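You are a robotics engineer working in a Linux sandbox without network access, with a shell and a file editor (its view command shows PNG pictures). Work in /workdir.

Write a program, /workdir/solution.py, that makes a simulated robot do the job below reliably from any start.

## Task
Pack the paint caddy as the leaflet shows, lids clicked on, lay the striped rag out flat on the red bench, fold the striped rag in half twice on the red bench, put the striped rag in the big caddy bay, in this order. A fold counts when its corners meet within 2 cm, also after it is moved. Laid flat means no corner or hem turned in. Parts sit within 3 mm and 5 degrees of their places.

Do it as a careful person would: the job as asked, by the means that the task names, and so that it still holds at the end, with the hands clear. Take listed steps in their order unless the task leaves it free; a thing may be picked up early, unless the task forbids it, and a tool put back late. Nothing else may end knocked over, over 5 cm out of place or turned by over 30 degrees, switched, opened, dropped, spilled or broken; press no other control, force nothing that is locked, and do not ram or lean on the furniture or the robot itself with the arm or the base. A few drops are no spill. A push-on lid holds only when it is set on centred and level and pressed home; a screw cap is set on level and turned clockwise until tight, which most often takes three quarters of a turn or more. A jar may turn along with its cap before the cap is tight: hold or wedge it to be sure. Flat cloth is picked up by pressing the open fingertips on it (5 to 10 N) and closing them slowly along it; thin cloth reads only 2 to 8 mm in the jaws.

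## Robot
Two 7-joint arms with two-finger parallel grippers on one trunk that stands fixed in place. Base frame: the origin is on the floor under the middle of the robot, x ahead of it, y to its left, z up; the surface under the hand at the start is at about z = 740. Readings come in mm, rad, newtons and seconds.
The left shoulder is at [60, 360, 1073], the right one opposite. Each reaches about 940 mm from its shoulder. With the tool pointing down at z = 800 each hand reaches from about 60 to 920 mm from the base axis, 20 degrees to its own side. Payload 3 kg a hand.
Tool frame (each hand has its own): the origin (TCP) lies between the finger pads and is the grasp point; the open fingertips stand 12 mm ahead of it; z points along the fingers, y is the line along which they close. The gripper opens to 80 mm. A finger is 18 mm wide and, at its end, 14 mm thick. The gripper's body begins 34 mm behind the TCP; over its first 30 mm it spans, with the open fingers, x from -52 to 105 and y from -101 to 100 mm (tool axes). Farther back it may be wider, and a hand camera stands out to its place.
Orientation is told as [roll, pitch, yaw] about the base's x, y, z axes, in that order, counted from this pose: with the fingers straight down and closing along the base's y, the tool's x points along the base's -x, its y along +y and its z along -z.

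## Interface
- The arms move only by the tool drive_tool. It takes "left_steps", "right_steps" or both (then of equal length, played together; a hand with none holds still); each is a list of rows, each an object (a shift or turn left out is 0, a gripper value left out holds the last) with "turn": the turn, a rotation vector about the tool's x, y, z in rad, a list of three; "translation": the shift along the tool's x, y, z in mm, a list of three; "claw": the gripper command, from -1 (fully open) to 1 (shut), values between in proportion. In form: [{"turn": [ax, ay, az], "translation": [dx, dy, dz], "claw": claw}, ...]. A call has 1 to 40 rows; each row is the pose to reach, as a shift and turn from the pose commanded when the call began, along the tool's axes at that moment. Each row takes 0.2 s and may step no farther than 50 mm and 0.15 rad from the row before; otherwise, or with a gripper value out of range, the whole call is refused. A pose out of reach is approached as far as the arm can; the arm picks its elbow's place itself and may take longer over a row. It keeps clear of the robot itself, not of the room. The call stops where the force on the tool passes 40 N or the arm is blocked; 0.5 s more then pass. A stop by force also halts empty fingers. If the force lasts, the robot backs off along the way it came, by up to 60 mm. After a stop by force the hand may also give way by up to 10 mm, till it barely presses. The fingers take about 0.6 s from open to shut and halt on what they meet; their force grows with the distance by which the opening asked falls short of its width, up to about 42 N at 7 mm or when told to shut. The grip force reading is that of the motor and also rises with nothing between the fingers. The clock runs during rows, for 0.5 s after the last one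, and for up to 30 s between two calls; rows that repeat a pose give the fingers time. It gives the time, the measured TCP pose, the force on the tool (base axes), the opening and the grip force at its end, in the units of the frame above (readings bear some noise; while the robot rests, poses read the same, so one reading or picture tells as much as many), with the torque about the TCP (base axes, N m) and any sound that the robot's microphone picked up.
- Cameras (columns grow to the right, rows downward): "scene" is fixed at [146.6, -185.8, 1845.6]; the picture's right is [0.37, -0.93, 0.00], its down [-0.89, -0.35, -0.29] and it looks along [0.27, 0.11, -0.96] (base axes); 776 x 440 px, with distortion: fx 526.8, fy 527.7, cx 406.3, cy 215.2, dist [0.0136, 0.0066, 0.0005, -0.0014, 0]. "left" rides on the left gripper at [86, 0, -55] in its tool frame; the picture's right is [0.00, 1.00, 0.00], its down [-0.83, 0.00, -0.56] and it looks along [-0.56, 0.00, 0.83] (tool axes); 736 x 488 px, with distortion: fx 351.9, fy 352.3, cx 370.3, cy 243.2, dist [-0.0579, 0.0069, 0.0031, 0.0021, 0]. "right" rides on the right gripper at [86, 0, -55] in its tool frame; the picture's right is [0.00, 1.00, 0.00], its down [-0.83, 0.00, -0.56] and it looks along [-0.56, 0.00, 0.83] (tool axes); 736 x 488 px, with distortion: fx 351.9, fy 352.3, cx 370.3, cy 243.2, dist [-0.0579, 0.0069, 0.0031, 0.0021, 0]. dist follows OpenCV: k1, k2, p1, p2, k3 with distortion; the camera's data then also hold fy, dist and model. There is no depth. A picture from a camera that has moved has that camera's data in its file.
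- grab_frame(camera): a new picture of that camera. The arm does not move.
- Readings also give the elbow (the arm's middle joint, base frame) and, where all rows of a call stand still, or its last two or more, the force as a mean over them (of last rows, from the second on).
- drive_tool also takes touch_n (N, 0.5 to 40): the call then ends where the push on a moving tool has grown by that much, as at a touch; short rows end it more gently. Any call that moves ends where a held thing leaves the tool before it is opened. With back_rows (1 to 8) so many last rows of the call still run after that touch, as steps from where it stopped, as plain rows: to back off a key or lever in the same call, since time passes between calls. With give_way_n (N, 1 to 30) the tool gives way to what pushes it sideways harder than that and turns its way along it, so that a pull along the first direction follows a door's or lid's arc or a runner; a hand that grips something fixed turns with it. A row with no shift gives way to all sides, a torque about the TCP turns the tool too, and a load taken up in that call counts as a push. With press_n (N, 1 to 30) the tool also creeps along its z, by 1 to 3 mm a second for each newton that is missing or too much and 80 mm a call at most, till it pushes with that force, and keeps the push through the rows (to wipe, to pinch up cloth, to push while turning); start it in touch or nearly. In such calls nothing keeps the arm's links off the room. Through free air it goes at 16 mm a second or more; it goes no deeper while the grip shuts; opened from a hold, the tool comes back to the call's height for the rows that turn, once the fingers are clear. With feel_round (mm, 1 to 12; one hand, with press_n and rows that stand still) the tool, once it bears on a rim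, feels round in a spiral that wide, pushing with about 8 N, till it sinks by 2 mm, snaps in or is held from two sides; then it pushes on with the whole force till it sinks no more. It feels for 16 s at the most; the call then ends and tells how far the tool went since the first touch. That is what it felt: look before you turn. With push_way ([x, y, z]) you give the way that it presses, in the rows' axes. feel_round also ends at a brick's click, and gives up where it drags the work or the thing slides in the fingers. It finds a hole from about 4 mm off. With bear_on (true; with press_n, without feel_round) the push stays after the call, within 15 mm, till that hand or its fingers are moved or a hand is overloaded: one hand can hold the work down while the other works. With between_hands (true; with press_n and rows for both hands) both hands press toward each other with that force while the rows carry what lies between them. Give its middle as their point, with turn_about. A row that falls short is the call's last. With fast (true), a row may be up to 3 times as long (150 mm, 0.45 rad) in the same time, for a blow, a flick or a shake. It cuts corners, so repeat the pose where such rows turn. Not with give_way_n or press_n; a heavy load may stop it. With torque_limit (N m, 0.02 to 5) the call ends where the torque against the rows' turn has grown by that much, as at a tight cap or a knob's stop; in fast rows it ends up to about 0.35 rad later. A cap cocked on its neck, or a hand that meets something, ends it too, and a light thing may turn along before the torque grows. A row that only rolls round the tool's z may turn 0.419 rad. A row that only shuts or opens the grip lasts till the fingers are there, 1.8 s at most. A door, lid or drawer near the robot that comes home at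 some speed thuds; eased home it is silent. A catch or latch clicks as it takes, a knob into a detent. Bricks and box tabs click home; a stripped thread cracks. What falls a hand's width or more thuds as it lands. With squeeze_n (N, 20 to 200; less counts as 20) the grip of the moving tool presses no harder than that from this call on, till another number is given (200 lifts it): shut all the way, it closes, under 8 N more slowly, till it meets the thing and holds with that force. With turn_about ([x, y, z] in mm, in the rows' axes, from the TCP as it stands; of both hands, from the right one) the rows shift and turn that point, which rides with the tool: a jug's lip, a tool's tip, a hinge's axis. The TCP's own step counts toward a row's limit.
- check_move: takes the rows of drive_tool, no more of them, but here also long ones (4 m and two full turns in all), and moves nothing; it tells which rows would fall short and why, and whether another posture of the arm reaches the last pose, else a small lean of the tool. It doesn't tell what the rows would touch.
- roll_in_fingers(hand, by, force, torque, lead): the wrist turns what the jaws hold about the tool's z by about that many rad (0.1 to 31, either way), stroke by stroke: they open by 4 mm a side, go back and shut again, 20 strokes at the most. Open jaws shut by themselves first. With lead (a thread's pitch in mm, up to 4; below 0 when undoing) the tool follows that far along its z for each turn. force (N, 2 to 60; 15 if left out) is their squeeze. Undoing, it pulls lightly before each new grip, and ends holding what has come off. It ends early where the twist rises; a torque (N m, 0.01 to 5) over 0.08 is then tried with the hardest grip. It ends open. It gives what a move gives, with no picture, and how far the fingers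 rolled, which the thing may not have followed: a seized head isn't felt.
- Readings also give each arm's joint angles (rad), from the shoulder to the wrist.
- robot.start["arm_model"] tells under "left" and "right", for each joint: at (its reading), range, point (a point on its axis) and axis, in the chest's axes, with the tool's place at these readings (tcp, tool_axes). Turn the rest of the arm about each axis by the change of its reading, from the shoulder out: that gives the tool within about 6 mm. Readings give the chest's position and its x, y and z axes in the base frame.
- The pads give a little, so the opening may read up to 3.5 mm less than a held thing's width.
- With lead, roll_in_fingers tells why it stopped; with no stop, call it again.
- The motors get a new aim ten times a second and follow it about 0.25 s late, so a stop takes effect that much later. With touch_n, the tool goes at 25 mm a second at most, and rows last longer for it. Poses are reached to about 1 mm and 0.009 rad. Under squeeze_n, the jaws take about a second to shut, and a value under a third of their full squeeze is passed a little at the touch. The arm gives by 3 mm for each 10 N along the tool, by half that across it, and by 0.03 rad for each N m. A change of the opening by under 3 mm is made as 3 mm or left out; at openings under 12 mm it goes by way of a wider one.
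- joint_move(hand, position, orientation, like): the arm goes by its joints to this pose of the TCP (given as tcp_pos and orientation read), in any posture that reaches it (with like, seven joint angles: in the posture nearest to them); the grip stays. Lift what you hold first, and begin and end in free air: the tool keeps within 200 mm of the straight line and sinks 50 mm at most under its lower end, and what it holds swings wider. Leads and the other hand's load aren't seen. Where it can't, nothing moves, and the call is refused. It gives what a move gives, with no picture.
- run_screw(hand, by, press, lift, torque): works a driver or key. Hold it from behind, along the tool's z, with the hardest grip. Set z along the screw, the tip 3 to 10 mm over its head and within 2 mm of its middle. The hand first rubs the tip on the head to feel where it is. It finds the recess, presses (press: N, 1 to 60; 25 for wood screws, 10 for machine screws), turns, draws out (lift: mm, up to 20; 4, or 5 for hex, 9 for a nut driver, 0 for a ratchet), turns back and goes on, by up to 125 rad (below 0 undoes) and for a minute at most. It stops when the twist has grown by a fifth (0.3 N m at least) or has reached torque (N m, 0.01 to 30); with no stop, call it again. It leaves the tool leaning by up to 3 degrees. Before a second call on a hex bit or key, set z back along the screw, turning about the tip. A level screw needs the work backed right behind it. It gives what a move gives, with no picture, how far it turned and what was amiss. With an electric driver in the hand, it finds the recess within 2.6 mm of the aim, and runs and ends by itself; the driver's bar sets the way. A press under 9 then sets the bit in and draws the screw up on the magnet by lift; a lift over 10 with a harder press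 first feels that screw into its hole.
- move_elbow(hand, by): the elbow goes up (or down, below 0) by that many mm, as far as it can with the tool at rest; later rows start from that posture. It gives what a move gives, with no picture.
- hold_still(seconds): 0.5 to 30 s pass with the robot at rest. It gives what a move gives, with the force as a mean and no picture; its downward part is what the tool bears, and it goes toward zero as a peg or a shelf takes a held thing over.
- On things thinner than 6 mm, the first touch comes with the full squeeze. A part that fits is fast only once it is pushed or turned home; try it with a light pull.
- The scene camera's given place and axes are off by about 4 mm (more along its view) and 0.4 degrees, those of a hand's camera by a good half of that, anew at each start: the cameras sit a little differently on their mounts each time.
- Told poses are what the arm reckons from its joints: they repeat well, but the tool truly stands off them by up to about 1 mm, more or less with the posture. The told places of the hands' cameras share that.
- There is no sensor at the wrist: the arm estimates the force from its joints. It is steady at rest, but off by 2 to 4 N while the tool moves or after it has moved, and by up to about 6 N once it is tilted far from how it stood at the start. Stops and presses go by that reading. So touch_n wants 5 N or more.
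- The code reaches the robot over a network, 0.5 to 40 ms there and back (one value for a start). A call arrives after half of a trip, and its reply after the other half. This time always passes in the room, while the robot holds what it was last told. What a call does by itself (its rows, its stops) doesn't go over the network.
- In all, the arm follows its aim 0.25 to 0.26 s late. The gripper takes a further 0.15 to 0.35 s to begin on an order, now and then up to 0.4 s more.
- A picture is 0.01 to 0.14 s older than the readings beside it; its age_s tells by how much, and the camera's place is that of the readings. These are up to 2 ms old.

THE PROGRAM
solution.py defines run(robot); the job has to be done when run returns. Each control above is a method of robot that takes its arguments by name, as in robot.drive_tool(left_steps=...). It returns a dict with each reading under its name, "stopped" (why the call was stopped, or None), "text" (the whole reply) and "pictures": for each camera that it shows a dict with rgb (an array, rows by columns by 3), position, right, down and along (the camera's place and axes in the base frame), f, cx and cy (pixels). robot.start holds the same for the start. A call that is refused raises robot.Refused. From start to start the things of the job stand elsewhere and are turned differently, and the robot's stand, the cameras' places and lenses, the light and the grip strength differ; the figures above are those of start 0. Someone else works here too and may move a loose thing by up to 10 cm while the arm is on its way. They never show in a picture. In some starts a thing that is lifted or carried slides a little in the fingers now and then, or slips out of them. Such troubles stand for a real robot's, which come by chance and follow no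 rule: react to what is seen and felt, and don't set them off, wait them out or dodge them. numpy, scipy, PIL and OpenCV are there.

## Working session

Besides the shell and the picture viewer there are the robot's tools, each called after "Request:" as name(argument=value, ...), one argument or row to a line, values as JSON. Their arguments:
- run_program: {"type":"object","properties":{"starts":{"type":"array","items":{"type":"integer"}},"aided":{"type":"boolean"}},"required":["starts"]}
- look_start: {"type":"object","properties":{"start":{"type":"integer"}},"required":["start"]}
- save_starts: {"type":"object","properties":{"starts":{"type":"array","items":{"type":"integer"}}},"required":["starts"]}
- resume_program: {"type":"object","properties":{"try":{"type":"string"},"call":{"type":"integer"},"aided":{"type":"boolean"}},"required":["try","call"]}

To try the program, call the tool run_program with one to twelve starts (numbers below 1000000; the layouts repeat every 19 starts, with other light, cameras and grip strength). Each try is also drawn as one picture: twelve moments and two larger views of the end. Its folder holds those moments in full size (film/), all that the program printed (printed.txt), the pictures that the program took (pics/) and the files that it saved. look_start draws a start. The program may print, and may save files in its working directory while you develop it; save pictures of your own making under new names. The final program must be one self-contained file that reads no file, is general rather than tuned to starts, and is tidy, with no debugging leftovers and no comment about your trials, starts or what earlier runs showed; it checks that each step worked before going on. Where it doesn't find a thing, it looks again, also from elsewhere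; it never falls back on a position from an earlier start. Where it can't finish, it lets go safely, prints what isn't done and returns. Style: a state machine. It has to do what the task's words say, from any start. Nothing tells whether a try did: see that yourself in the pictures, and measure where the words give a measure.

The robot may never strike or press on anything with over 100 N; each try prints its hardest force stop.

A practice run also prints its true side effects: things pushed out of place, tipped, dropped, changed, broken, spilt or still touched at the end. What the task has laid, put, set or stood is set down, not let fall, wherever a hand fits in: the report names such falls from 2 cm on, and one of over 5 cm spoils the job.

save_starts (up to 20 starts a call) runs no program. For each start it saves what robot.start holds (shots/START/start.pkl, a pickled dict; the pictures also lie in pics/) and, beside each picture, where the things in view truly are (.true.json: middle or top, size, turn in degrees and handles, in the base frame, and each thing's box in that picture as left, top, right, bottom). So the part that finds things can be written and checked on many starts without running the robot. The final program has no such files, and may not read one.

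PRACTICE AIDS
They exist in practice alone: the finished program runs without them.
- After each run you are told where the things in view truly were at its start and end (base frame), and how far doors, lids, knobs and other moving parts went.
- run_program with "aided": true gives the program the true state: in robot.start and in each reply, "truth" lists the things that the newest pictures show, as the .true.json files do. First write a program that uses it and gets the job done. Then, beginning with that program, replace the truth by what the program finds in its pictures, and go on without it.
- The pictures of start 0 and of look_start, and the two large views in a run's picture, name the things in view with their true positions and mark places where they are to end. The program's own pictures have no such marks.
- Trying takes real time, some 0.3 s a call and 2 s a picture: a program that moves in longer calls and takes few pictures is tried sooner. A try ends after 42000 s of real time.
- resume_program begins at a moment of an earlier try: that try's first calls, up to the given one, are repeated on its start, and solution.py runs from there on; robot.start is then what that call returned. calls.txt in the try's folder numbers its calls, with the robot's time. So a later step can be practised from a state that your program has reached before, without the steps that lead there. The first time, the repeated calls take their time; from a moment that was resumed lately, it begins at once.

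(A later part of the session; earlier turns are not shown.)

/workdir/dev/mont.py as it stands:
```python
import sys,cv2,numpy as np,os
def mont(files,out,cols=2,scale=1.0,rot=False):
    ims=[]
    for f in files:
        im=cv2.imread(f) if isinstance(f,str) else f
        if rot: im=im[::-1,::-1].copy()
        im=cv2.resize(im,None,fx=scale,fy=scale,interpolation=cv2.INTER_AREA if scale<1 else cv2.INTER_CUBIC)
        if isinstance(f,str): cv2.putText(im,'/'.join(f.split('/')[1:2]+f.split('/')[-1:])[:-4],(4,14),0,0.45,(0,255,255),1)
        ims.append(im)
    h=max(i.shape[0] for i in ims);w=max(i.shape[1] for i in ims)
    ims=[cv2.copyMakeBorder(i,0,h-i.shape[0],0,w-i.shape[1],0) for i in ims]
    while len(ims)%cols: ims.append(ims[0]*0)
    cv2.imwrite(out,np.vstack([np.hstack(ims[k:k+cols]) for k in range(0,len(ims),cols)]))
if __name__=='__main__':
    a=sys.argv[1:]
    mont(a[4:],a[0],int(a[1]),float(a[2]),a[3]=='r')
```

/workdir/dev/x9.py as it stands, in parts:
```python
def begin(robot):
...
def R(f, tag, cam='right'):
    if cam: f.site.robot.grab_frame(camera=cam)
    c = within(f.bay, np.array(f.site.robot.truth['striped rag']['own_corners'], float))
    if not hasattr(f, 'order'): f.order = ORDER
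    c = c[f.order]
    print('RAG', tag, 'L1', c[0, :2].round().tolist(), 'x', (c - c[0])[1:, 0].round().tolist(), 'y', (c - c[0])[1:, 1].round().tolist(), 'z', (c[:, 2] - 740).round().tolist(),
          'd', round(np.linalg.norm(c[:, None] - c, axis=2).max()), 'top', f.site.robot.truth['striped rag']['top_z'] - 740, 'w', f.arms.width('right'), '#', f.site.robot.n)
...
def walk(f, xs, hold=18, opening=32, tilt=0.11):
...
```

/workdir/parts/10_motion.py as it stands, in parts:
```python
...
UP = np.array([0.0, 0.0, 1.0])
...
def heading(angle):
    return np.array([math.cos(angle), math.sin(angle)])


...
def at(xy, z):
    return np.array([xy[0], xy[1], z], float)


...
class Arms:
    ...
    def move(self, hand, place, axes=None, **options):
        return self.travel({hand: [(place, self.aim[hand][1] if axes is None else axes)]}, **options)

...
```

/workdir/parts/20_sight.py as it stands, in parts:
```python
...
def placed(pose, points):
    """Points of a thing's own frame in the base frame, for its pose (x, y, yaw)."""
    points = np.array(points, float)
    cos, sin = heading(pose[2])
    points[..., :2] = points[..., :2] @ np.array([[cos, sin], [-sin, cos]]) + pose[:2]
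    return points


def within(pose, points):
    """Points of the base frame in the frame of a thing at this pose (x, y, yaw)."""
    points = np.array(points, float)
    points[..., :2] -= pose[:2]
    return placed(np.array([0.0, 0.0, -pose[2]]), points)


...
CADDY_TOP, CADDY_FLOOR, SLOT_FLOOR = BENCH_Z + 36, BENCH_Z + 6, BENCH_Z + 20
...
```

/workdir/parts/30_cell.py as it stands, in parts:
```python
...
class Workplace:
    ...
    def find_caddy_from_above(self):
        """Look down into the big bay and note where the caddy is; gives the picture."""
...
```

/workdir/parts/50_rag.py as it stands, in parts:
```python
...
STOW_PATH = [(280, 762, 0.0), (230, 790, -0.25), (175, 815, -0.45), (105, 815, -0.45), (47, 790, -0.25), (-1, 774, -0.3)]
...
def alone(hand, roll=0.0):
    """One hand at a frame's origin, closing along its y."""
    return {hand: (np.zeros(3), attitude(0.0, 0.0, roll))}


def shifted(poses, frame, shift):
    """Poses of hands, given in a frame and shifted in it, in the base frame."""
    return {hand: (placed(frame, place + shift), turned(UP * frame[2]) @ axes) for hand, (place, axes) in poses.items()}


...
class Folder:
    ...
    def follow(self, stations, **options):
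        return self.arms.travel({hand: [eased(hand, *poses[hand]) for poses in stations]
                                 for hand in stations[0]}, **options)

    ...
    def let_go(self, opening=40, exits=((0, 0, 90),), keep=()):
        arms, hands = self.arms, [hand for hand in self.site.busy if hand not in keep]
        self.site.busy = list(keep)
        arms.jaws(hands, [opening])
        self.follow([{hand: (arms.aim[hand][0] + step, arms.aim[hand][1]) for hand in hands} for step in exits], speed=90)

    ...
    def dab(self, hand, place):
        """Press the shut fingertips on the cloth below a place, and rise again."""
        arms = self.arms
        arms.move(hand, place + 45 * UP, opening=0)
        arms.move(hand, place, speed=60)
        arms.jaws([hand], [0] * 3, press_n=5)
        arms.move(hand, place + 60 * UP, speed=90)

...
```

```bash
cd /workdir; cat parts/90_main.py; cat dev/x9.py; cat dev/e11.py; cat dev/build.sh; cat dev/sh.sh
```

```text
# ---------------------------------------------------------------- the job

RAG_STEPS = ("laid out flat", "folded once", "folded twice", "in the big bay")
MOST_SETBACKS, MOST_STEPS = 40, 400


def run_states(robot, steps, state):
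    """Go from state to state till one is reached that is not among these steps."""
    setbacks = 0
    for _ in range(MOST_STEPS):
        if state not in steps:
            return state
        try:
            state = steps[state]()
        except (Setback, robot.Refused) as trouble:
            print(f"Setback in {state.name}: {trouble}")
            setbacks += 1
            state = State.RECOVER if setbacks < MOST_SETBACKS else State.GIVE_UP
    return State.GIVE_UP


def give_up(robot, packer, folder):
    """Put down what is held, take the hands away and tell what is left undone."""
    for step in (packer.let_go, folder.recover):
        try:
            step()
        except (Setback, robot.Refused) as trouble:
            print(f"Setback while letting go: {trouble}")
    undone = [f"the {title(name)} is not in its place" for name in PARTS if name not in packer.site.packed]
    undone += [f"the rag is not {step}" for step in RAG_STEPS[folder.done:]]
    print("Not done: " + "; ".join(undone) + ".")


def run(robot):
    site = Workplace(robot)
    packer, folder = Packer(site), Folder(site)
    packing = {State.SURVEY: packer.survey, State.CHOOSE: packer.choose, State.SEARCH: packer.search,
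               State.NUDGE: packer.nudge, State.PICK: packer.pick, State.SET_DOWN: packer.set_down,
               State.SEAT_POT: packer.seat_pot, State.FIT_LID: packer.fit_lid, State.LAY_BRUSH: packer.lay_brush,
               State.TRIM_BRUSH: packer.trim_brush, State.CHECK_CADDY: packer.check_caddy,
               State.RECOVER: packer.recover}
    folding = {State.READ_RAG: folder.read_rag, State.HANG_RAG: folder.hang_rag, State.SPAN_RAG: folder.span_rag,
               State.SPREAD_RAG: folder.spread_rag, State.SMOOTH_RAG: folder.smooth_rag,
               State.FOLD_ONCE: folder.fold_over, State.FOLD_TWICE: folder.fold_over,
               State.UNCURL_RAG: folder.uncurl_rag, State.TURN_RAG: folder.turn_rag, State.STOW_RAG: folder.stow_rag,
               State.CENTRE_RAG: folder.centre_rag, State.CHECK_BAY: folder.check_bay, State.RECOVER: folder.recover}
    state = run_states(robot, packing, State.SURVEY)
    state = run_states(robot, folding, state)
    if state is State.DONE:
        print("Done: the caddy is packed, and the rag lies folded in its big bay.")
    else:
        give_up(robot, packer, folder)

def begin(robot):
    site = dev_site(robot); f = Folder(site); f.folds = 2; f.yaw = -math.pi / 2; f.hangs = 1
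    c = np.array(robot.truth['striped rag']['centre'][:2]) if 'striped rag' in robot.truth else np.array([567., -20])
    f.spot = c
    f.see("left", f.spot, 290); f.is_neat()
    f.crease = subframe(between(f.corners[1], f.corners[2]), 0, 0, math.pi / 2)
    f.bay = subframe(site.caddy, 0, 0, -math.pi / 2)
    R(f, "before", None); site.find_caddy_from_above()
    return site, f, site.arms
def R(f, tag, cam='right'):
    if cam: f.site.robot.grab_frame(camera=cam)
    c = within(f.bay, np.array(f.site.robot.truth['striped rag']['own_corners'], float))
    if not hasattr(f, 'order'): f.order = ORDER
    c = c[f.order]
    print('RAG', tag, 'L1', c[0, :2].round().tolist(), 'x', (c - c[0])[1:, 0].round().tolist(), 'y', (c - c[0])[1:, 1].round().tolist(), 'z', (c[:, 2] - 740).round().tolist(),
          'd', round(np.linalg.norm(c[:, None] - c, axis=2).max()), 'top', f.site.robot.truth['striped rag']['top_z'] - 740, 'w', f.arms.width('right'), '#', f.site.robot.n)
ORDER = [2, 1, 0, 3]
def shallow(f, hold=18, opening=32, tilt=0.11, force=8, pitch=0.0, x=0.0, anchor=1.0, least=3.0):
    global PINCH_FORCE
    arms, frame = f.arms, f.crease; inward = heading(frame[2] + math.pi / 2)
    poses = shifted({'right': (np.zeros(3), attitude(0, pitch))}, frame, (x, hold - opening / 2, PINCH_Z + 3))
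    f.approach(poses, opening); PINCH_FORCE = force
    f.pinch(tilted(poses, inward, tilt), opening, anchor * inward, check=False); PINCH_FORCE = 8.0
    low = arms.aim["right"][0]
    arms.move("right", at(low, STOW_PATH[0][1] + 4 + 0.3 * force), speed=60)
    R(f, f'pinch {hold} {opening} {tilt} {force} {pitch} {x} {anchor}')
    if arms.width("right") > least: return True
    with contextlib.suppress(Setback): arms.move("right", low + 5 * UP, speed=60)
    f.let_go(20, [30 * UP])
    return False
def put_back(f):
    f.arms.move("right", at(f.arms.aim["right"][0], PINCH_Z), speed=60); f.let_go(24, [40 * UP]); R(f, 'put back')
def carry(f, beyond=9, pitch=0.0):
    site, arms = f.site, f.arms
    start = within(site.caddy, arms.aim["right"][0])[1] - beyond
    f.follow([shifted({"right": (np.zeros(3), attitude(0, pitch, roll))}, site.caddy, (0, y + beyond, z)) for y, z, roll in STOW_PATH if y < start - 20], speed=70)
    onward = at(heading(site.caddy[2] - math.pi / 2), 0)
    arms.move("right", arms.aim["right"][0] + 4 * onward - 9 * UP, touch_n=8)
    f.let_go(20, [3 * onward + 15 * UP, 10 * onward + 50 * UP]); R(f, 'laid')
def ridge(f, outer=12, w0=46, w1=26, force=6, x=0.0, anchor=1.0):
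    arms, frame = f.arms, f.crease; inward = at(heading(frame[2] + math.pi / 2), 0)
    poses = shifted(alone('right'), frame, (x, outer + 14 + w0 / 2, PINCH_Z + 3))
    f.approach(poses, w0); f.press_on(poses, w0, force)
    place, axes = arms.aim['right']
    gaps = [w0] * 3 + [*np.linspace(w0, w1, 4), w1, w1, w1]
    arms.play({'right': [(place + anchor * inward * (w0 - lag) / 2, poses['right'][1], gap) for gap, lag in zip(gaps, [w0, *gaps])]}, press_n=force)
    R(f, 'ridge')
    arms.move('right', arms.aim['right'][0] + 50 * UP, speed=60); R(f, 'ridge left')
def side_view(f, tag='side'):
    keep = f.site.busy
    f.site.look_at('right', at(f.crease, 745), 230, attitude(f.crease[2], -0.35)); R(f, tag, None)
def sideways(roll): return {'right': (np.zeros(3), turned([roll, 0, 0]) @ attitude(math.pi / 2))}
def along_pinch(f, inside=6, opening=44, x=0.0, roll=0.0):
    arms = f.arms
    poses = shifted(sideways(roll), f.crease, (x, inside, PINCH_Z + 3))
    f.approach(poses, opening); f.pinch(poses, opening, check=False); R(f, 'closed')
    arms.move("right", at(arms.aim["right"][0], STOW_PATH[0][1] + 6), speed=60); R(f, f'along {inside} {opening}')
    return arms.width('right') > 0.7
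def carry2(f, beyond=6, opening=44):
    site, arms = f.site, f.arms
    start = within(site.caddy, arms.aim["right"][0])[1] - beyond
    path = [shifted(sideways(roll), site.caddy, (0, y + beyond, z)) for y, z, roll in STOW_PATH if y < start - 20]
    f.follow(path[:-2], speed=70); R(f, 'over')
    f.follow(path[-2:], speed=70); R(f, 'in')
    onward = at(heading(site.caddy[2] - math.pi / 2), 0)
    arms.move("right", arms.aim["right"][0] + 4 * onward - 9 * UP, touch_n=8)
    f.let_go(opening, [15 * UP, 50 * UP]); R(f, 'laid')
def walk(f, xs, hold=18, opening=32, tilt=0.11):
    arms, frame = f.arms, f.crease; inward = heading(frame[2] + math.pi / 2)
    for k, x in enumerate(xs):
        poses = tilted(shifted(alone('right'), frame, (x, hold - opening / 2, PINCH_Z + 3)), inward, tilt)
        if not k: f.approach(poses, opening)
        f.pinch(poses, opening, inward, check=False)
        low = arms.aim["right"][0]
        arms.move("right", at(low, STOW_PATH[0][1] + 4), speed=60)
        R(f, f'walk {x}')
        if k < len(xs) - 1:
            if arms.width('right') > 3: hold = within(frame, low)[1] + arms.width('right') / 2 + 1
            f.let_go(20, [12 * UP])
    return arms.width('right') > 3
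def run(robot):
    site, f, arms = begin(robot)
    if not walk(f, (-90, -60, -30, 0)): return
    carry(f)
    f.dab("right", at(placed(site.caddy, (0, 19)), CADDY_FLOOR + 21)); site.find_caddy_from_above(); R(f, 'bay', None)
#!/bin/bash
cd /workdir; cat parts/*.py dev/spy.py "$@" dev/tail.py > solution.py; python3 -c "import ast;ast.parse(open('/workdir/solution.py').read())" && wc -l solution.py
#!/bin/bash
cd /workdir; r=$(ls -d runs/* | tail -1); echo $r; date; grep -E "^(RAG|CRASH|real|Setback)${1:+|$1}" $r/printed.txt | cut -c1-200 | head -50; python3 dev/mont.py view/a.png 3 0.7 r $(ls $r/pics/*right.png | tail -${2:-3})
```

```bash
cd /workdir; sed -n 293,421p parts/50_rag.py; cat parts/45_cloth.py
```

```text
            if self.hangs and self.part_in_bay() is not None:
                return State.CHECK_BAY
            views = [self.blanked(hand, view) for hand, view in zip(HANDS, site.overview(self.hangs + 1))]
            self.spot = rag_on_bench(site, views).middle
        self.see("left", self.spot, (470, 340, 290)[self.folds])
        site.retreat()
        neat, hems = self.is_neat(), self.outline.hems(self.held_at)
        share = self.outline.area / (RAG_LONG * RAG_SHORT)
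        if hems and share > 0.85 and self.smoothed < (1 if neat else 2):
            self.strokes = self.outline.wanting(*hems[0], corners=not self.smoothed)
            return State.SMOOTH_RAG
        if self.folds == 2 and share < 0.35 and not self.smoothed:
            return State.UNCURL_RAG
        if neat:
            self.done = self.folds + 1
            return (State.FOLD_ONCE, State.FOLD_TWICE, State.STOW_RAG)[self.folds]
        return self.begin_anew(hems)

    def begin_anew(self, hems):
        """Spread the rag by a long edge if one lies open; else hang it, if it is folded near a loose corner."""
        self.tips = sorted(self.outline.tips(), key=lambda tip: norm(tip - self.corners[3]))[:1] if self.folds else []
        self.short_hangs, self.done, self.folds = 2 * (self.folds == 2), 0, 0
        return State.SPREAD_RAG if self.spreads < 4 and self.take_edge(hems) else State.HANG_RAG

    def is_neat(self):
        """Whether the outline is the oblong that the folds made so far should give."""
        self.corners = self.outline.corners(self.yaw if self.folds else None)
        sides, (least, most) = side_lengths(self.corners), NEAT_SIZES[self.folds]
        return ((least < sides.min(axis=1)).all() and (sides.max(axis=1) < most).all()
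                and self.outline.gaps(self.corners).max() < NEAT_GAPS[self.folds]
                and (self.folds or self.outline.bluntness(self.corners).max() < 24)
                and self.outline.area > 0.97 * sides.mean(axis=1).prod())

    def part_in_bay(self):
        """Look into the big bay; gives the middle of what lies in it of the rag, if anything does."""
        site = self.site
        view = site.find_caddy_from_above()
        try:
            self.outline = rag_in_bay(site, view)
        except Setback:
            return None
        cells = self.outline.grid.xy
        inside = self.outline.mask & (abs(within(site.caddy, cells) - BAY_MIDDLE) < BAY_HALF).all(axis=-1)
        depth = ndimage.distance_transform_edt(inside) * self.outline.grid.cell
        return cells[depth > 0.9 * depth.max()].mean(axis=0) if depth.max() > 20 else None

    # -- laying it flat

    def take_edge(self, hems):
        """Pinch both ends of the first of these long edges that is in reach; false if none is."""
        for right, left, way in hems[:2]:
            yaw, poses = between(right, left)[2], {}
            for hand, tip in (("left", left), ("right", right)):
                spot, square = tip + 20 * self.outline.inward(tip), yaw - SIDE[hand] * math.pi / 2
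                poses.update(first_of(self.pinch_pose(hand, spot, square + spin) for spin in (0.0, -0.3, 0.3, -0.6)))
            if len(poses) == 2:
                self.spreads, self.facing, inward = self.spreads + 1, way, -way * heading(yaw)
                self.approach(poses, 44)
                self.pinch(tilted(poses, inward, 0.02), 44, 0.4 * inward)
                return True
        return False

    def tip_grip(self, tips, depth):
        """A hand and its pose for pinching the rag this far from one of its tips, and the way that tip points."""
        for hand in HANDS:
            for tip in tips:
                outward = bearing(-self.outline.inward(tip))
                place = at(tip - depth * heading(outward), PINCH_Z)
                choices = itertools.product((0.2, LEAST_BEND), (0.0, -0.15, 0.15, -0.3, 0.3), (-1, -3, 1, 3, -2, 2))
                for bend, lean, spin in choices:
                    poses = {hand: (place, attitude(outward + spin * math.pi / 4, lean))}
                    if wrist_bend(hand, *poses[hand]) > bend and self.can_pinch(poses):
                        return hand, poses, outward
        raise Setback("the rag is out of reach")

    def hang_rag(self):
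        """Lift the rag and trail it onto the bench: what hangs lowest, and lies last, is a corner.

        A tip is taken with a narrow pinch, and with a wide one after a miss. Where layers cling together,
        so that the rag hangs short, a narrow pinch well inside takes the top one alone.
        """
        site, arms = self.site, self.arms
        self.hangs, self.spreads = self.hangs + 1, 0
        depth, opening = (85, 40) if self.short_hangs % 3 == 2 else (55, 60) if self.misses % 2 else (19, 40)
        hand, poses, outward = self.tip_grip([*self.tips, *np.roll(self.outline.tips(), -(self.hangs // 3), axis=0)], depth)
        place, axes = poses[hand]
        site.go(hand, place + 100 * UP, axes, opening=opening)
        self.misses += 1
        self.pinch(poses, opening)
        self.misses = 0
        if hand == "right":
            self.set_aside()
            return State.READ_RAG
        facing = np.clip(wrap(bearing(axes[:, 1]) - outward + 0.8) - 0.8, -2.6, 0.9)
        frame = at(place, bearing(axes[:, 1]) - facing)
        tail = {h: (np.array([-450, 0, PINCH_Z]), attitude(-math.pi / 2 * (h == "left"))) for h in HANDS}
        lane = self.drape(frame, [1], TRAIL_PATH, (500, 200), np.radians([90, 75, 105, 60, 120]), BENCH_Z + 170,
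                          lambda way: [tail])
        outline = self.see("right", placed(lane, (-370, 0)), 380)
        self.tips = outline.points[[within(lane, outline.points)[:, 0].argmin()]]
        if norm(self.tips[0] - lane[:2]) > 375:
            self.short_hangs = 0
            return State.SPAN_RAG
        self.short_hangs += 1
        arms.move(hand, at(arms.aim[hand][0], BENCH_Z + 40))
        self.let_go(JAW)
        return State.HANG_RAG

    def span_rag(self):
        """Hold the rag by two opposite corners and lay it down: the other two then point away from the hands."""
        arms, outline, tip = self.arms, self.outline, self.tips[0]
        axis = unit(arms.aim["left"][0][:2] - tip)
        stripes = outline.stripes(tip + 50 * axis, 70)
        way = math.copysign(1, wrap(bearing(stripes) - bearing(axis), math.pi))
        inward = outline.inward(tip)
        poses = self.pinch_pose("right", tip + 20 * inward, bearing(inward) + way * 0.7)
        if not poses:
            arms.move("left", at(arms.aim["left"][0], BENCH_Z + 40))
            self.let_go(JAW)
            return State.HANG_RAG
        self.approach(poses, 40)
        self.pinch(poses, 40)
        frame = between(arms.aim["right"][0], arms.aim["left"][0])
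        ends = [shifted(pair(410), np.array([-way * 110, -side * 75, side * way * 0.58]), UP * PINCH_Z) for side in (1, -1)]
        self.drape(frame, [way], SPAN_PATH, (250, 540), np.radians([0, 12, -12, 24, -24, -36]), BENCH_Z + 200,
                   lambda _: ends)
        self.let_go(60)
        return State.READ_RAG



# ---------------------------------------------------------------- seeing the rag

RAG_LONG, RAG_SHORT, STRIPE_PITCH = 429.0, 292.0, 47.2
QUADRANTS = np.array([(-1, -1), (1, -1), (1, 1), (-1, 1)])


def tint(colours, channel):
    """How far red outweighs another channel."""
    return (colours[..., 0] - colours[..., channel]) / (colours[..., 0] + colours[..., channel] + 1e-3)


def handy(yaw):
    """Of a frame's yaw and its opposite, the one at which the hands can work on its y axis without crossing."""
    return wrap(yaw + math.pi / 4, math.pi) - math.pi / 4


class Outline:
    """The rag's shape from above: of the cells that look like cloth, the patch with the most stripes."""

    def __init__(self, grid, cloth, blue, shown):
        blobs, count = ndimage.label(ndimage.binary_opening(cloth & shown, np.ones((2, 2))))
        striped = ndimage.sum_labels(blue & (blobs > 0), blobs, np.arange(count + 1)) * grid.cell ** 2
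        if striped.max() < 150:
            raise Setback("the rag is not to be seen")
        self.grid = grid
        self.mask = ndimage.binary_fill_holes(blobs == striped.argmax())
        self.blue = blue & self.mask
        contours = cv2.findContours(self.mask.astype(np.uint8), cv2.RETR_EXTERNAL, cv2.CHAIN_APPROX_NONE)[0]
        cells = tuple(max(contours, key=len)[:, 0, ::-1].T)
        self.points = grid.xy[cells]
        self.cut = ndimage.binary_dilation(~shown, iterations=3)[cells]
        self.middle = grid.xy[self.mask].mean(axis=0)
        self.area = self.mask.sum() * grid.cell ** 2
        slope_x, slope_y = np.gradient(cv2.GaussianBlur(self.blue.astype(np.float32), (0, 0), 1.5))
        self.grain = (slope_x + 1j * slope_y) ** 2

    def corners(self, yaw=None):
        """Where its four straightened sides meet, in the order of QUADRANTS for a frame at about this yaw.

        Without a yaw, the frame's x runs along the longer sides.
        """
        middle, size, degrees = cv2.minAreaRect(self.points.astype(np.float32))
        turn = math.radians(degrees) + (math.pi / 2 if size[0] < size[1] else 0.0)
        turn = handy(turn) if yaw is None else yaw + wrap(turn - yaw, math.pi / 2)
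        lines = []
        for angle in turn + np.arange(-2, 2) * math.pi / 2:
            out, along = within(np.array([*middle, angle]), self.points).T
            side = (out > out.max() - 30) & (abs(along) < 0.85 * along.max())
            slope, offset = least_squares(lambda line: line[0] * along[side] + line[1] - out[side] if side.any() else 0,
                                          (0.0, out.max() - 3), loss="soft_l1").x
            normal = heading(angle) - np.clip(slope, -0.3, 0.3) * heading(angle + math.pi / 2)
            lines.append([*normal, normal @ middle + offset + self.grid.cell / 2])
        meeting = np.stack([lines, np.roll(lines, -1, axis=0)], axis=1)
        return np.linalg.solve(meeting[..., :2], meeting[..., 2:])[..., 0]

    def gaps(self, spots):
        """How far the outline stays from each of these spots."""
        return np.linalg.norm(self.points - spots[:, None], axis=2).min(axis=1)

    def bluntness(self, corners):
        """How wide the outline is just behind the tip of each corner; one that is turned in leaves it wide."""
        widths = []
        for before, corner, after in zip(np.roll(corners, 1, axis=0), corners, np.roll(corners, -1, axis=0)):
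            depth, across = within(at(corner, bearing(unit(before - corner) + unit(after - corner))), self.points).T
            widths.append(np.ptp(across[depth < depth.min() + 7]))
        return np.array(widths)

    def near(self, spot, reach):
        return np.linalg.norm(self.grid.xy - spot, axis=2) < reach

    def inward(self, tip):
        return unit(self.grid.xy[self.mask & self.near(tip, 45)].mean(axis=0) - tip)

    def tips(self):
        """Where the outline comes to a point, those most like a corner first."""
        disc = cv2.getStructuringElement(cv2.MORPH_ELLIPSE, (int(22 / self.grid.cell) * 2 + 1,) * 2).astype(np.float32)
        filled = self.grid.read(cv2.filter2D(self.mask.astype(np.float32), -1, disc / disc.sum()), self.points)
        pointed = (filled == ndimage.minimum_filter1d(filled, 31, mode="wrap")) & (filled < 0.47)
        pointed &= ~ndimage.maximum_filter1d(self.cut, 9, mode="wrap")
        merit = np.linalg.norm(self.points - self.middle, axis=1) / 1500 - filled
        return self.points[pointed][np.argsort(-merit[pointed])]

    def stripes(self, spot, reach):
        """The direction of the stripes near a spot; they run along the rag's long sides."""
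        return heading(np.angle(self.grain[self.near(spot, reach)].sum()) / 2 + math.pi / 2)

    def hems(self, suspect):
        """The long edges that lie open from tip to tip, the cleanest first, but one at a suspect place last.

        Each is given as its right tip, its left tip, and the way it faces along the x of the frame between them.
        A long edge runs with the stripes beside it; with no hem turned in, it also keeps their spacing.
        """
        found, slopes = [], np.arange(-0.2, 0.201, 0.005)
        cells, grain, blue = self.grid.xy[self.mask], self.grain[self.mask], self.blue[self.mask]
        for right, left in itertools.combinations(sorted(self.tips(), key=lambda tip: tip @ (0.35, 1)), 2):
            frame, length = between(right, left), norm(left - right)
            way = -math.copysign(1, within(frame, self.middle)[0])
            out, along = (within(frame, cells) * (way, 1)).T
            close, beside = (-65 < out) & (out < 0), blue & (-105 < out) & (out < -12)
            if not -95 < length - RAG_LONG < 25 or (close & blue).sum() * self.grid.cell ** 2 < 500 or not beside.any():
                continue
            parallel = (grain[close].sum() * np.exp(-2j * frame[2])).real / abs(grain[close]).sum()
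            waves = np.exp(2j * math.pi * (out[beside] + 3 - slopes[:, None] * along[beside]) / STRIPE_PITCH).mean(axis=1)
            best = abs(waves).argmax()
            astray = max(abs(np.angle(waves[best])) * STRIPE_PITCH / math.pi, abs(slopes[best]) * length)
            cost = astray + abs(length - RAG_LONG) / 4 + 60 * (norm(frame[:2] - suspect) < 80)
            if parallel > 0.75:
                found.append((cost - 40 * abs(waves[best]) - 200 * parallel, right, left, way))
        return [hem[1:] for hem in sorted(found, key=lambda hem: hem[0])]

    def wanting(self, right, left, way, corners):
        """Bare spots, or corners, that a flat rag with this long edge would reach, each with its outward way."""
        frame = between(right, left)
        along = within(frame, self.points)[:, 1]
        frame = subframe(frame, -way * (RAG_SHORT / 2 - 2), (along.max() + along.min()) / 2)
        rim = np.array([spot for spot in patch(-1, 1, -1, 1, 4, 6) if abs(spot).max() == 1])
        spots = placed(frame, rim * (RAG_SHORT / 2 - 3, RAG_LONG - np.ptp(along) / 2))
        bare = (self.gaps(spots) > 9) & ~self.grid.read(self.mask, spots) | corners & (abs(rim).min(axis=1) == 1)
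        return [(spot, heading(frame[2] + bearing(np.trunc(side)))) for spot, side in zip(spots[bare], rim[bare])]

    def pattern(self, frame, reach):
        """A pattern, in this frame, by which to find again the part of the outline near the frame's y axis."""
        local = within(frame, self.grid.xy)
        depth = ndimage.distance_transform_edt(self.mask) + ndimage.distance_transform_edt(~self.mask)
        band = (depth * self.grid.cell < 9) & (abs(local[..., 0]) < reach)
        return [(local[band & self.mask][::7], NOT_BARE, 1.0), (local[band & ~self.mask][::7], votes(BARE), 1.0)]


def side_lengths(corners):
    """Lengths of the two sides along x, and of the two along y."""
    return np.linalg.norm(np.roll(corners, -1, axis=0) - corners, axis=1).reshape(2, 2).T


def between(right, left):
    """The frame midway between two spots whose y axis runs from the first to the second."""
    return np.array([*(right + left)[:2] / 2, wrap(bearing(left - right) - math.pi / 2)])


def subframe(frame, x, y, yaw=0.0):
    return np.array([*placed(frame, (x, y)), frame[2] + yaw])


def rag_on_bench(site, views):
    grid = Grid(site.bench, 640, 2.0)
    cells = grid.level(BENCH_Z + 3)
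    seen = np.array([view.classes_at(cells) for view in views])
    redness = np.array([tint(view.colours_at(cells), 1) for view in views])
    shown = (seen != HIDDEN) & site.on_bench(cells, 8)
    if not np.isin(seen[shown], BARE).any():
        raise Setback("the bench is not to be seen")
    bare = shown & (redness > 0.58 * np.median(redness[shown & np.isin(seen, BARE)]))
    return Outline(grid, ~bare.any(axis=0), (seen == BLUE).any(axis=0), shown.any(axis=0))


def rag_in_bay(site, view):
    grid = Grid(placed(site.caddy, BAY_MIDDLE), 260, 1.5)
    cells = grid.level(CADDY_FLOOR + 5)
    seen, warmth = view.classes_at(cells), tint(view.colours_at(cells), 2)
    rim = placed(site.caddy, [[at(BAY_MIDDLE + xy, CADDY_TOP) for xy in border(*(BAY_HALF + 3), 20)]])
    shown = (seen != HIDDEN) & (within(site.caddy, grid.xy)[..., 1] > BAY_MIDDLE[1] - BAY_HALF[1] - 10)
    return Outline(grid, warmth < 0.72 * np.median(tint(view.colours_at(rim), 2)), seen == BLUE, shown)
```

```bash
cd /workdir; cat dev/e6.py dev/x7.py dev/v042.py dev/spy.py dev/tail.py
```

```text
# ---- dev hooks
_TAB = np.array([[531.0, 46.0], [640.0, 79.0], [627.0, 158.0], [654.0, 35.0], [681.0, 46.0], [681.0, 96.0], [631.0, 196.0], [688.0, 162.0], [731.0, 196.0], [631.0, 46.0], [581.0, 96.0], [581.0, 46.0], [616.0, -42.0], [669.0, 177.0], [631.0, 46.0], [731.0, 196.0], [699.0, 20.0], [679.0, 84.0], [632.0, 85.0]])
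_ch = Folder.check_hold
def _check_hold(self):
    for h in self.site.busy: self.site.robot.grab_frame(camera=h)
    _ch(self)
Folder.check_hold = _check_hold
def _true(f, tag, frame=None):
    t = f.site.robot.truth.get('striped rag')
    if t:
        c = np.array(t['own_corners'], float)
        if frame is not None: c = within(frame, c)
        d = c[:, None] - c
        print('TRUE', tag, c.round().astype(int).tolist(), 'xy', round(np.linalg.norm(d[..., :2], axis=2).max()), '3d', round(np.linalg.norm(d, axis=2).max()), t['lies_open'], t['top_z'])
_ne = Folder.is_neat
def _is_neat(self):
    r = _ne(self); o = self.outline
    print('QUAD', self.folds, r, side_lengths(self.corners).round().tolist(), o.gaps(self.corners).round().tolist(), round(o.area / side_lengths(self.corners).mean(axis=1).prod(), 3), o.bluntness(self.corners).round().tolist())
    if r or self.folds: _true(self, self.folds)
    return r
Folder.is_neat = _is_neat
_rs = run_states
CAP = 5200
def run_states(robot, steps, state):
    def wrap_(k, f):
        def g():
            print('==', k.name, getattr(f.__self__, 'name', ''), round(_tm.time() - robot.t0))
            if _tm.time() - robot.t0 > CAP and k.name not in ('READ_RAG', 'CHECK_BAY', 'STOW_RAG', 'UNCURL_RAG', 'TURN_RAG', 'FOLD_TWICE', 'CENTRE_RAG'): raise RuntimeError('cap')
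            return f()
        return g
    if State.READ_RAG in steps: variant(robot)
    else: robot.layout = int(np.linalg.norm(_TAB - robot.truth['striped rag']['centre'][:2], axis=1).argmin()) if 'striped rag' in robot.truth else 0
    return _rs(robot, {k: wrap_(k, f) for k, f in steps.items()}, state)
def variant(robot): pass

def T(site, tag, frame=None, cam='scene'):
    if cam: site.robot.grab_frame(camera=cam)
    t = site.robot.truth['striped rag']; c = np.array(t['own_corners'], float)
    if frame is not None: c = within(frame, c)
    print('RAG', tag, (c - (0, 0, 740)).round().astype(int).tolist(), t['lies_open'], t['top_z'] - 740, 'w', [site.arms.width(h) for h in HANDS], '#', site.robot.n)
    return c
_fa = Folder.find_again
def _find_again(self, frame, guess, reach):
    l = _fa(self, frame, guess, reach); self.last = l
    print('RAG refound', ((l - guess) * (1, 1, 57.3)).round(1).tolist()); T(self.site, 'mid', l, None)
    return l
Folder.find_again = _find_again
_lh = Folder.let_hem_go
def _lgo(self, way):
    fr = getattr(self, 'last', None)
    T(self.site, 'over', fr, None)
    if fr is not None: print('RAG hands', [(within(fr, self.arms.place(h)) - (0, 0, 740)).round().tolist() for h in HANDS])
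    _lh(self, way)
    T(self.site, 'gone', fr, 'left'); self.site.robot.grab_frame(camera='right')
Folder.let_hem_go = _lgo
_sh = Folder.stroke_hem
def _stroke(self, *a):
    _sh(self, *a); T(self.site, 'stroked', subframe(self.last, -a[-1], 0), 'left'); self.site.robot.grab_frame(camera='right'); self.last = None
Folder.stroke_hem = _stroke
_pt = Folder.pull_taut
def _pull(self, slack):
    fr = between(self.arms.aim['right'][0], self.arms.aim['left'][0]); T(self.site, f"lifted {norm(self.arms.aim['right'][0] - self.arms.aim['left'][0]) / 2:.0f}", fr, 'left')
    r = _pt(self, slack); T(self.site, f'taut {r:.0f}', fr, 'left'); self.site.robot.grab_frame(camera='right')
    return r
Folder.pull_taut = _pull
def go_on(f, state, n):
    steps = dict(FOLD_ONCE=f.fold_over, FOLD_TWICE=f.fold_over)
    for _ in range(n):
        print('==', state.name, round(_tm.time() - f.site.robot.t0), '#', f.site.robot.n)
        if state in (State.DONE, State.HANG_RAG): break
        state = (steps.get(state.name) or getattr(f, state.name.lower()))()
_lb = Folder.left_behind
def _left(self, source):
    r = _lb(self, source); T(self.site, f'behind {r}', source, 'right')
    return r
Folder.left_behind = _left
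_pi = Folder.pinch
def _pinch(self, poses, opening, anchor=(0, 0), check=True):
    _pi(self, poses, opening, anchor, check)
    if not check:
        for h in HANDS: self.site.robot.grab_frame(camera=h)
Folder.pinch = _pinch

CAP = 5400
_ne3 = Folder.is_neat
def closeups(f, tag, hand, c, z, stands):
    for yaw, pitch, roll, d in stands:
        axes = attitude(yaw, pitch, roll)
        f.site.look_at(hand, at(c, z), d, axes)
        print('CLOSE', tag, f.site.robot.n)
def _neat3(self):
    r = _ne3(self); t = self.site.robot.truth['striped rag']
    c = np.array(t['own_corners'], float); tag = getattr(self, 'tag', None); self.tag = None
    if self.folds == 2:
        r = np.ptp(c, axis=0).max() < 45
        if tag == 'u' and r:
            closeups(self, 'f2', 'left', c[:, :2].mean(axis=0), 745, [(0.0, 0.6, 0, 190)])
            self.site.retreat()
    return r
Folder.is_neat = _neat3
_fo = Folder.fold_over
def _fold(self):
    global FOLD_LIFTS
    if self.folds:
        self.cycle = getattr(self, 'cycle', self.site.robot.layout) + 1
        FOLD_LIFTS = (FOLD_LIFTS[0], (20 + 12 * (self.cycle % 2), 0)); print('RAG variant high', FOLD_LIFTS[1][0])
    return _fo(self)
Folder.fold_over = _fold
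_un = Folder.uncurl_rag
def _uncurl(self):
    fr = between(self.corners[0], self.corners[3])
    T(self.site, 'curled', fr, None); r = _un(self); T(self.site, 'uncurled', fr, 'left'); self.tag = 'u'
    return r
Folder.uncurl_rag = _uncurl
def bayframe(site): return subframe(site.caddy, 0, 0, -math.pi / 2)
_dab = Folder.dab
def _dab2(self, hand, place):
    if hand == 'right': T(self.site, 'laid', bayframe(self.site), 'right')
    _dab(self, hand, place)
Folder.dab = _dab2
_tc = Folder.take_crease
def _take(self, frame):
    r = _tc(self, frame); T(self.site, f'taken {r}', bayframe(self.site), 'right')
    return r
Folder.take_crease = _take
_st = Folder.stow_rag
def _stow(self):
    site = self.site
    T(site, 'staged', bayframe(site), None)
    r = _st(self)
    if r is State.CHECK_BAY: T(site, 'bay', bayframe(site), 'right')
    return r
Folder.stow_rag = _stow
_cb = Folder.check_bay
def _bay(self):
    r = _cb(self)
    if r is State.DONE:
        site = self.site
        T(site, 'final', bayframe(site), None)
        c = np.array(site.robot.truth['striped rag']['own_corners'], float)[:, :2].mean(axis=0)
        closeups(self, 'bay', 'right', c, 750, [(0.0, 0.6, 0, 200), (0.8, -0.1, 0, 200)])
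        if _tm.time() - site.robot.t0 < CAP - 1100:
            print('RAG again'); self.folds = 0
            return _cb(self)
    return r
Folder.check_bay = _bay

import pickle as _pk, time as _tm
class Spy:
    def __init__(s, robot):
        s._r = robot; s.start = robot.start; s.Refused = robot.Refused; s.n = 0; s.log = []; s.truth = {}; s.t0=_tm.time()
        s._note(robot.start)
    def _note(s, r):
        for t in r.get('truth') or []: s.truth[t['name']] = t
    def __getattr__(s, name):
        def call(**kw):
            t = _tm.time()
            try: r = getattr(s._r, name)(**kw)
            except s.Refused as e:
                print('  REFUSED', name, e); raise
            s.n += 1; s._note(r)
            d = {k: v for k, v in r.items() if k != 'pictures'}
            d['call'] = name; d['kw'] = kw; d['n'] = s.n
            d['cams'] = {c: {k: v for k, v in p.items() if k != 'rgb'} for c, p in (r.get('pictures') or {}).items()}
            with open('log.pkl', 'ab') as f: _pk.dump(d, f)
            if name in ('drive_tool', 'joint_move', 'hold_still', 'move_elbow'):
                hs = [h for h in ('left', 'right') if h + '_steps' in kw or kw.get('hand') == h] or ['left', 'right']
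                known = ('time', 'left_', 'right_', 'chest', 'left joints', 'right joints')
                extra = [l for l in r['text'].split('\n') if not l.startswith(known)]
                o = {k: v for k, v in kw.items() if not k.endswith('_steps')}
                print(f"  #{s.n} t={r['time']} r={_tm.time()-t:.1f}", *[f"{h[0].upper()}{len(kw.get(h+'_steps',[]))} {r[h+'_tcp_pos']} o{r[h+'_orientation']} F{r[h+'_contact_force']} w{r[h+'_gripper_width']}" for h in hs], o or '', extra or '')
            elif name == 'grab_frame': print(f"  #{s.n} pic {kw['camera']}")
            else: print(f"  #{s.n} {name} {r['text'][:200]}")
            return r
        return call

_run = run
def run(robot):
    spy = Spy(robot)
    try: _run(spy)
    except Exception:
        import traceback; print('CRASH', ' | '.join(l.strip()[:110] for l in traceback.format_exc().splitlines() if l.strip(' ~^'))[-700:])
    print('real', round(_tm.time() - spy.t0)); print(' ' * 3000)
```

```bash
cd /workdir; cat >> dev/x9.py <<'EOF'
def carry3(f, beyond=9):
    site, arms = f.site, f.arms
    x, start = within(site.caddy, arms.aim["right"][0])[:2] - (0, beyond)
    x = within(f.crease, arms.aim["right"][0])[0]
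    path = [shifted(alone("right", roll), site.caddy, (x, y + beyond, z)) for y, z, roll in STOW_PATH if y < start - 20]
    f.follow(path[:-3], speed=70); R(f, 'half')
    f.follow(path[-3:], speed=70); R(f, 'in')
    onward = at(heading(site.caddy[2] - math.pi / 2), 0)
    arms.move("right", arms.aim["right"][0] + 4 * onward - 9 * UP, touch_n=8)
    f.let_go(20, [3 * onward + 15 * UP, 10 * onward + 50 * UP]); R(f, 'laid')
    f.dab("right", at(placed(site.caddy, (x, 19)), CADDY_FLOOR + 21)); site.find_caddy_from_above(); R(f, 'bay', None)
EOF
cat > dev/e12.py <<'EOF'
def run(robot):
    site, f, arms = begin(robot)
    if not walk(f, (-85, -48)): return
    carry3(f)
EOF
dev/build.sh dev/site.py.txt dev/x9.py dev/e12.py
```

```text
2678 solution.py
```

Request:
resume_program(
  try="042_start168",
  call=418,
  aided=true,
)

```text
start 168: the program ran to its end; ended at 628 s after 20 calls; force stops 0; side effects: pc rag is still touched; picture: runs/051_start168/film.png
truly, at the start (base frame, mm): green sample pot middle [728.0, 128.0, 771.0], turned 36.0 degrees; blue sample pot middle [487.0, 106.0, 771.0], turned -89.0 degrees; yellow sample pot middle [514.0, 263.0, 771.0], turned -94.0 degrees; orange sample pot middle [611.0, 190.0, 771.0], turned 124.0 degrees; sash brush middle [615.0, -186.0, 748.0], turned -84.0 degrees; green pot lid middle [428.0, 211.0, 747.0], turned -63.0 degrees; blue pot lid middle [530.0, -100.0, 747.0], turned 18.0 degrees; yellow pot lid middle [624.0, 292.0, 747.0], turned 100.0 degrees; orange pot lid middle [432.0, -90.0, 747.0], turned 167.0 degrees; striped rag middle [699.0, 21.0, 758.0], its own corners [[577.0, 34.0, 741.0], [664.0, 85.0, 741.0], [828.0, 89.0, 741.0], [697.0, 5.0, 786.0]], 22%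 lying open; red bench top [720.0, -125.0, 740.0], turned -90.0 degrees; big caddy bay top [565.0, -331.0, 746.0], turned -90.0 degrees; paint caddy middle [565.0, -400.0, 758.0], turned -90.0 degrees
truly, at the end (base frame, mm): striped rag middle [563.0, -19.0, 746.0], its own corners [[661.0, 61.0, 749.0], [665.0, 54.0, 741.0], [669.0, 51.0, 741.0], [651.0, 48.0, 754.0]], 24% lying open; big caddy bay top [566.0, -329.0, 746.0], turned -90.0 degrees; paint caddy middle [565.0, -398.0, 758.0], turned -90.0 degrees
```

```bash
cd /workdir; dev/sh.sh; tail -8 runs/051*/printed.txt | cut -c1-250
```

```text
runs/051_start168
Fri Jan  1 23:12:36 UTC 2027
RAG before L1 [-457.0, 111.0] x [-3.0, -9.0, 2.0] y [-4.0, -7.0, -13.0] z [1.0, 1.0, 7.0, 13.0] d 18 top 21.0 w 0.0 # 3
RAG walk -85 L1 [-454.0, 107.0] x [-3.0, -10.0, 2.0] y [-3.0, -7.0, -13.0] z [1.0, 1.0, 7.0, 13.0] d 18 top 21.0 w 4.7 # 12
RAG walk -48 L1 [-449.0, 104.0] x [-3.0, -10.0, 3.0] y [-4.0, -8.0, -18.0] z [1.0, 1.0, 9.0, 14.0] d 22 top 38.0 w 2.2 # 20
real 68
  #16 t=621.7 r=3.1 R2 [525.0, -93.6, 758.4] o[0.117, 0.0, 0.031] F[0.1, -0.3, 0.5] w31.6 {'touch_n': 10} 
  #17 t=622.8 r=3.7 R3 [525.5, -93.6, 755.5] o[0.112, -0.002, 0.03] F[-2.2, -2.3, 8.0] w31.6 {'press_n': 8.0} 
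  #18 t=626.1 r=13.6 R12 [526.3, -80.1, 756.0] o[0.11, -0.002, 0.035] F[1.1, -1.7, 6.6] w3.7 {'press_n': 8.0} 
  #19 t=627.7 r=5.8 R3 [524.9, -79.2, 763.0] o[0.11, 0.0, 0.035] F[-0.5, 0.6, -0.2] w2.2  
  #20 pic right
RAG walk -48 L1 [-449.0, 104.0] x [-3.0, -10.0, 3.0] y [-4.0, -8.0, -18.0] z [1.0, 1.0, 9.0, 14.0] d 22 top 38.0 w 2.2 # 20
real 68
                                                                                                                                                                                                                                                          
```

```bash
cd /workdir; cat > dev/e12.py <<'EOF'
def run(robot):
    site, f, arms = begin(robot)
    if not walk(f, (-80,)): return
    carry3(f)
EOF
dev/build.sh dev/site.py.txt dev/x9.py dev/e12.py
```

```text
2678 solution.py
```

Request:
resume_program(
  try="042_start168",
  call=418,
  aided=true,
)

```text
start 168: the program ran to its end; ended at 618 s after 12 calls; force stops 0; side effects: pc rag is still touched; picture: runs/052_start168/film.png
truly, at the start (base frame, mm): green sample pot middle [728.0, 128.0, 771.0], turned 36.0 degrees; blue sample pot middle [487.0, 106.0, 771.0], turned -89.0 degrees; yellow sample pot middle [514.0, 263.0, 771.0], turned -94.0 degrees; orange sample pot middle [611.0, 190.0, 771.0], turned 124.0 degrees; sash brush middle [615.0, -186.0, 748.0], turned -84.0 degrees; green pot lid middle [428.0, 211.0, 747.0], turned -63.0 degrees; blue pot lid middle [530.0, -100.0, 747.0], turned 18.0 degrees; yellow pot lid middle [624.0, 292.0, 747.0], turned 100.0 degrees; orange pot lid middle [432.0, -90.0, 747.0], turned 167.0 degrees; striped rag middle [699.0, 21.0, 758.0], its own corners [[577.0, 34.0, 741.0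], [664.0, 85.0, 741.0], [828.0, 89.0, 741.0], [697.0, 5.0, 786.0]], 22% lying open; red bench top [720.0, -125.0, 740.0], turned -90.0 degrees; big caddy bay top [565.0, -331.0, 746.0], turned -90.0 degrees; paint caddy middle [565.0, -400.0, 758.0], turned -90.0 degrees
truly, at the end (base frame, mm): striped rag middle [569.0, -14.0, 744.0], its own corners [[668.0, 66.0, 747.0], [671.0, 60.0, 741.0], [674.0, 57.0, 741.0], [661.0, 55.0, 753.0]], 26% lying open; big caddy bay top [566.0, -329.0, 746.0], turned -90.0 degrees; paint caddy middle [565.0, -398.0, 758.0], turned -90.0 degrees
```

```bash
cd /workdir; dev/sh.sh "" 6
```

```text
runs/052_start168
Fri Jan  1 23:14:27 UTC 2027
RAG before L1 [-457.0, 111.0] x [-3.0, -9.0, 2.0] y [-4.0, -7.0, -13.0] z [1.0, 1.0, 7.0, 13.0] d 18 top 21.0 w 0.0 # 3
RAG walk -80 L1 [-455.0, 109.0] x [-3.0, -9.0, 2.0] y [-3.0, -6.0, -13.0] z [1.0, 1.0, 7.0, 13.0] d 18 top 21.0 w 2.5 # 12
real 34
```

View /workdir/view/a.png

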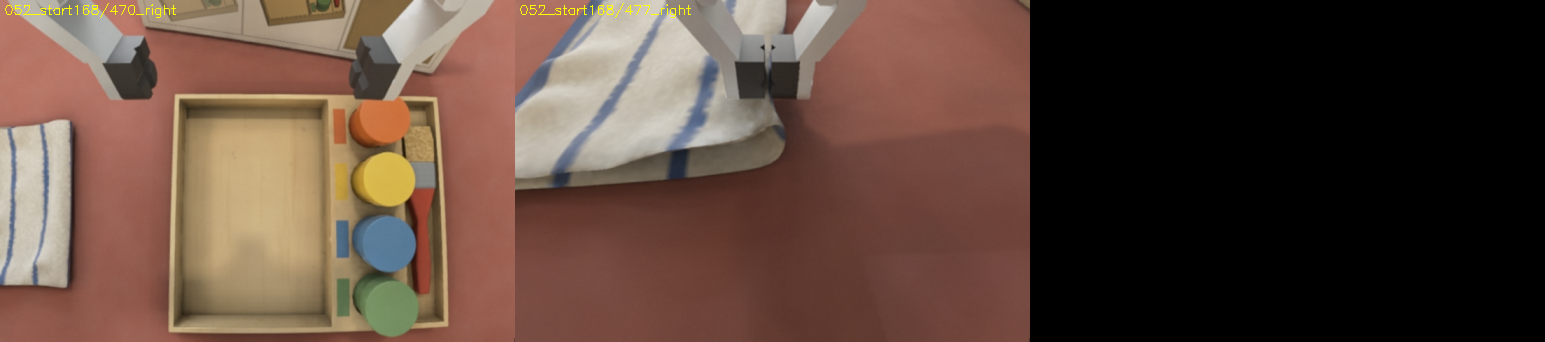

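```bash
cd /workdir; cat > dev/e12.py <<'EOF'
def run(robot):
    site, f, arms = begin(robot)
    if not walk(f, (-85,)): return
    carry3(f)
EOF
dev/build.sh dev/site.py.txt dev/x9.py dev/e12.py
```

```text
2678 solution.py
```

Request:
resume_program(
  try="042_start168",
  call=418,
  aided=true,
)

```text
start 168: the program ran to its end; ended at 636 s after 26 calls; force stops 0; side effects: none; picture: runs/053_start168/film.png
truly, at the start (base frame, mm): green sample pot middle [728.0, 128.0, 771.0], turned 36.0 degrees; blue sample pot middle [487.0, 106.0, 771.0], turned -89.0 degrees; yellow sample pot middle [514.0, 263.0, 771.0], turned -94.0 degrees; orange sample pot middle [611.0, 190.0, 771.0], turned 124.0 degrees; sash brush middle [615.0, -186.0, 748.0], turned -84.0 degrees; green pot lid middle [428.0, 211.0, 747.0], turned -63.0 degrees; blue pot lid middle [530.0, -100.0, 747.0], turned 18.0 degrees; yellow pot lid middle [624.0, 292.0, 747.0], turned 100.0 degrees; orange pot lid middle [432.0, -90.0, 747.0], turned 167.0 degrees; striped rag middle [699.0, 21.0, 758.0], its own corners [[577.0, 34.0, 741.0], [664.0, 85.0, 741.0], [828.0, 89.0, 741.0], [697.0, 5.0, 786.0]], 22% lying open; red bench top [720.0, -125.0, 740.0], turned -90.0 degrees; big caddy bay top [565.0, -331.0, 746.0], turned -90.0 degrees; paint caddy middle [565.0, -400.0, 758.0], turned -90.0 degrees
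truly, at the end (base frame, mm): green sample pot middle [465.0, -474.0, 777.0], turned 34.0 degrees; blue sample pot middle [531.0, -472.0, 777.0], turned -89.0 degrees; yellow sample pot middle [600.0, -475.0, 777.0], turned -98.0 degrees; orange sample pot middle [667.0, -474.0, 777.0], turned 124.0 degrees; sash brush middle [565.0, -537.0, 768.0], turned -90.0 degrees; green pot lid middle [465.0, -474.0, 806.0], turned -63.0 degrees; blue pot lid middle [531.0, -472.0, 806.0], turned 18.0 degrees; yellow pot lid middle [600.0, -475.0, 806.0], turned 101.0 degrees; orange pot lid middle [667.0, -474.0, 806.0], turned 167.0 degrees; striped rag middle [533.0, -308.0, 754.0], its own corners [[590.0, -241.0, 807.0], [591.0, -237.0, 800.0], [593.0, -236.0, 798.0], [597.0, -246.0, 800.0]], 23% lying open; big caddy bay top [565.0, -329.0, 746.0], turned -90.0 degrees; paint caddy middle [565.0, -398.0, 758.0], turned -90.0 degrees; leaflet middle [885.0, -395.0, 873.0], turned -99.0 degrees
```

```bash
cd /workdir; dev/sh.sh "" 6
```

```text
runs/053_start168
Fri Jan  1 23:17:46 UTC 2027
RAG before L1 [-457.0, 111.0] x [-3.0, -9.0, 2.0] y [-4.0, -7.0, -13.0] z [1.0, 1.0, 7.0, 13.0] d 18 top 21.0 w 0.0 # 3
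RAG walk -85 L1 [-455.0, 107.0] x [-3.0, -10.0, 2.0] y [-3.0, -7.0, -13.0] z [1.0, 1.0, 7.0, 13.0] d 18 top 22.0 w 5.0 # 12
RAG half L1 [-351.0, 33.0] x [-1.0, -6.0, 7.0] y [-5.0, -10.0, -12.0] z [1.0, 1.0, 7.0, 13.0] d 18 top 72.0 w 5.0 # 14
RAG in L1 [-169.0, 22.0] x [1.0, 3.0, 14.0] y [-2.0, -4.0, 4.0] z [61.0, 62.0, 70.0, 63.0] d 15 top 70.0 w 5.0 # 16
RAG laid L1 [-162.0, 28.0] x [1.0, 5.0, 10.0] y [-2.0, -3.0, 4.0] z [58.0, 60.0, 67.0, 60.0] d 11 top 67.0 w 20.1 # 20
RAG bay L1 [-162.0, 28.0] x [1.0, 5.0, 10.0] y [-2.0, -3.0, 4.0] z [58.0, 60.0, 67.0, 60.0] d 11 top 67.0 w 79.7 # 26
real 102
```

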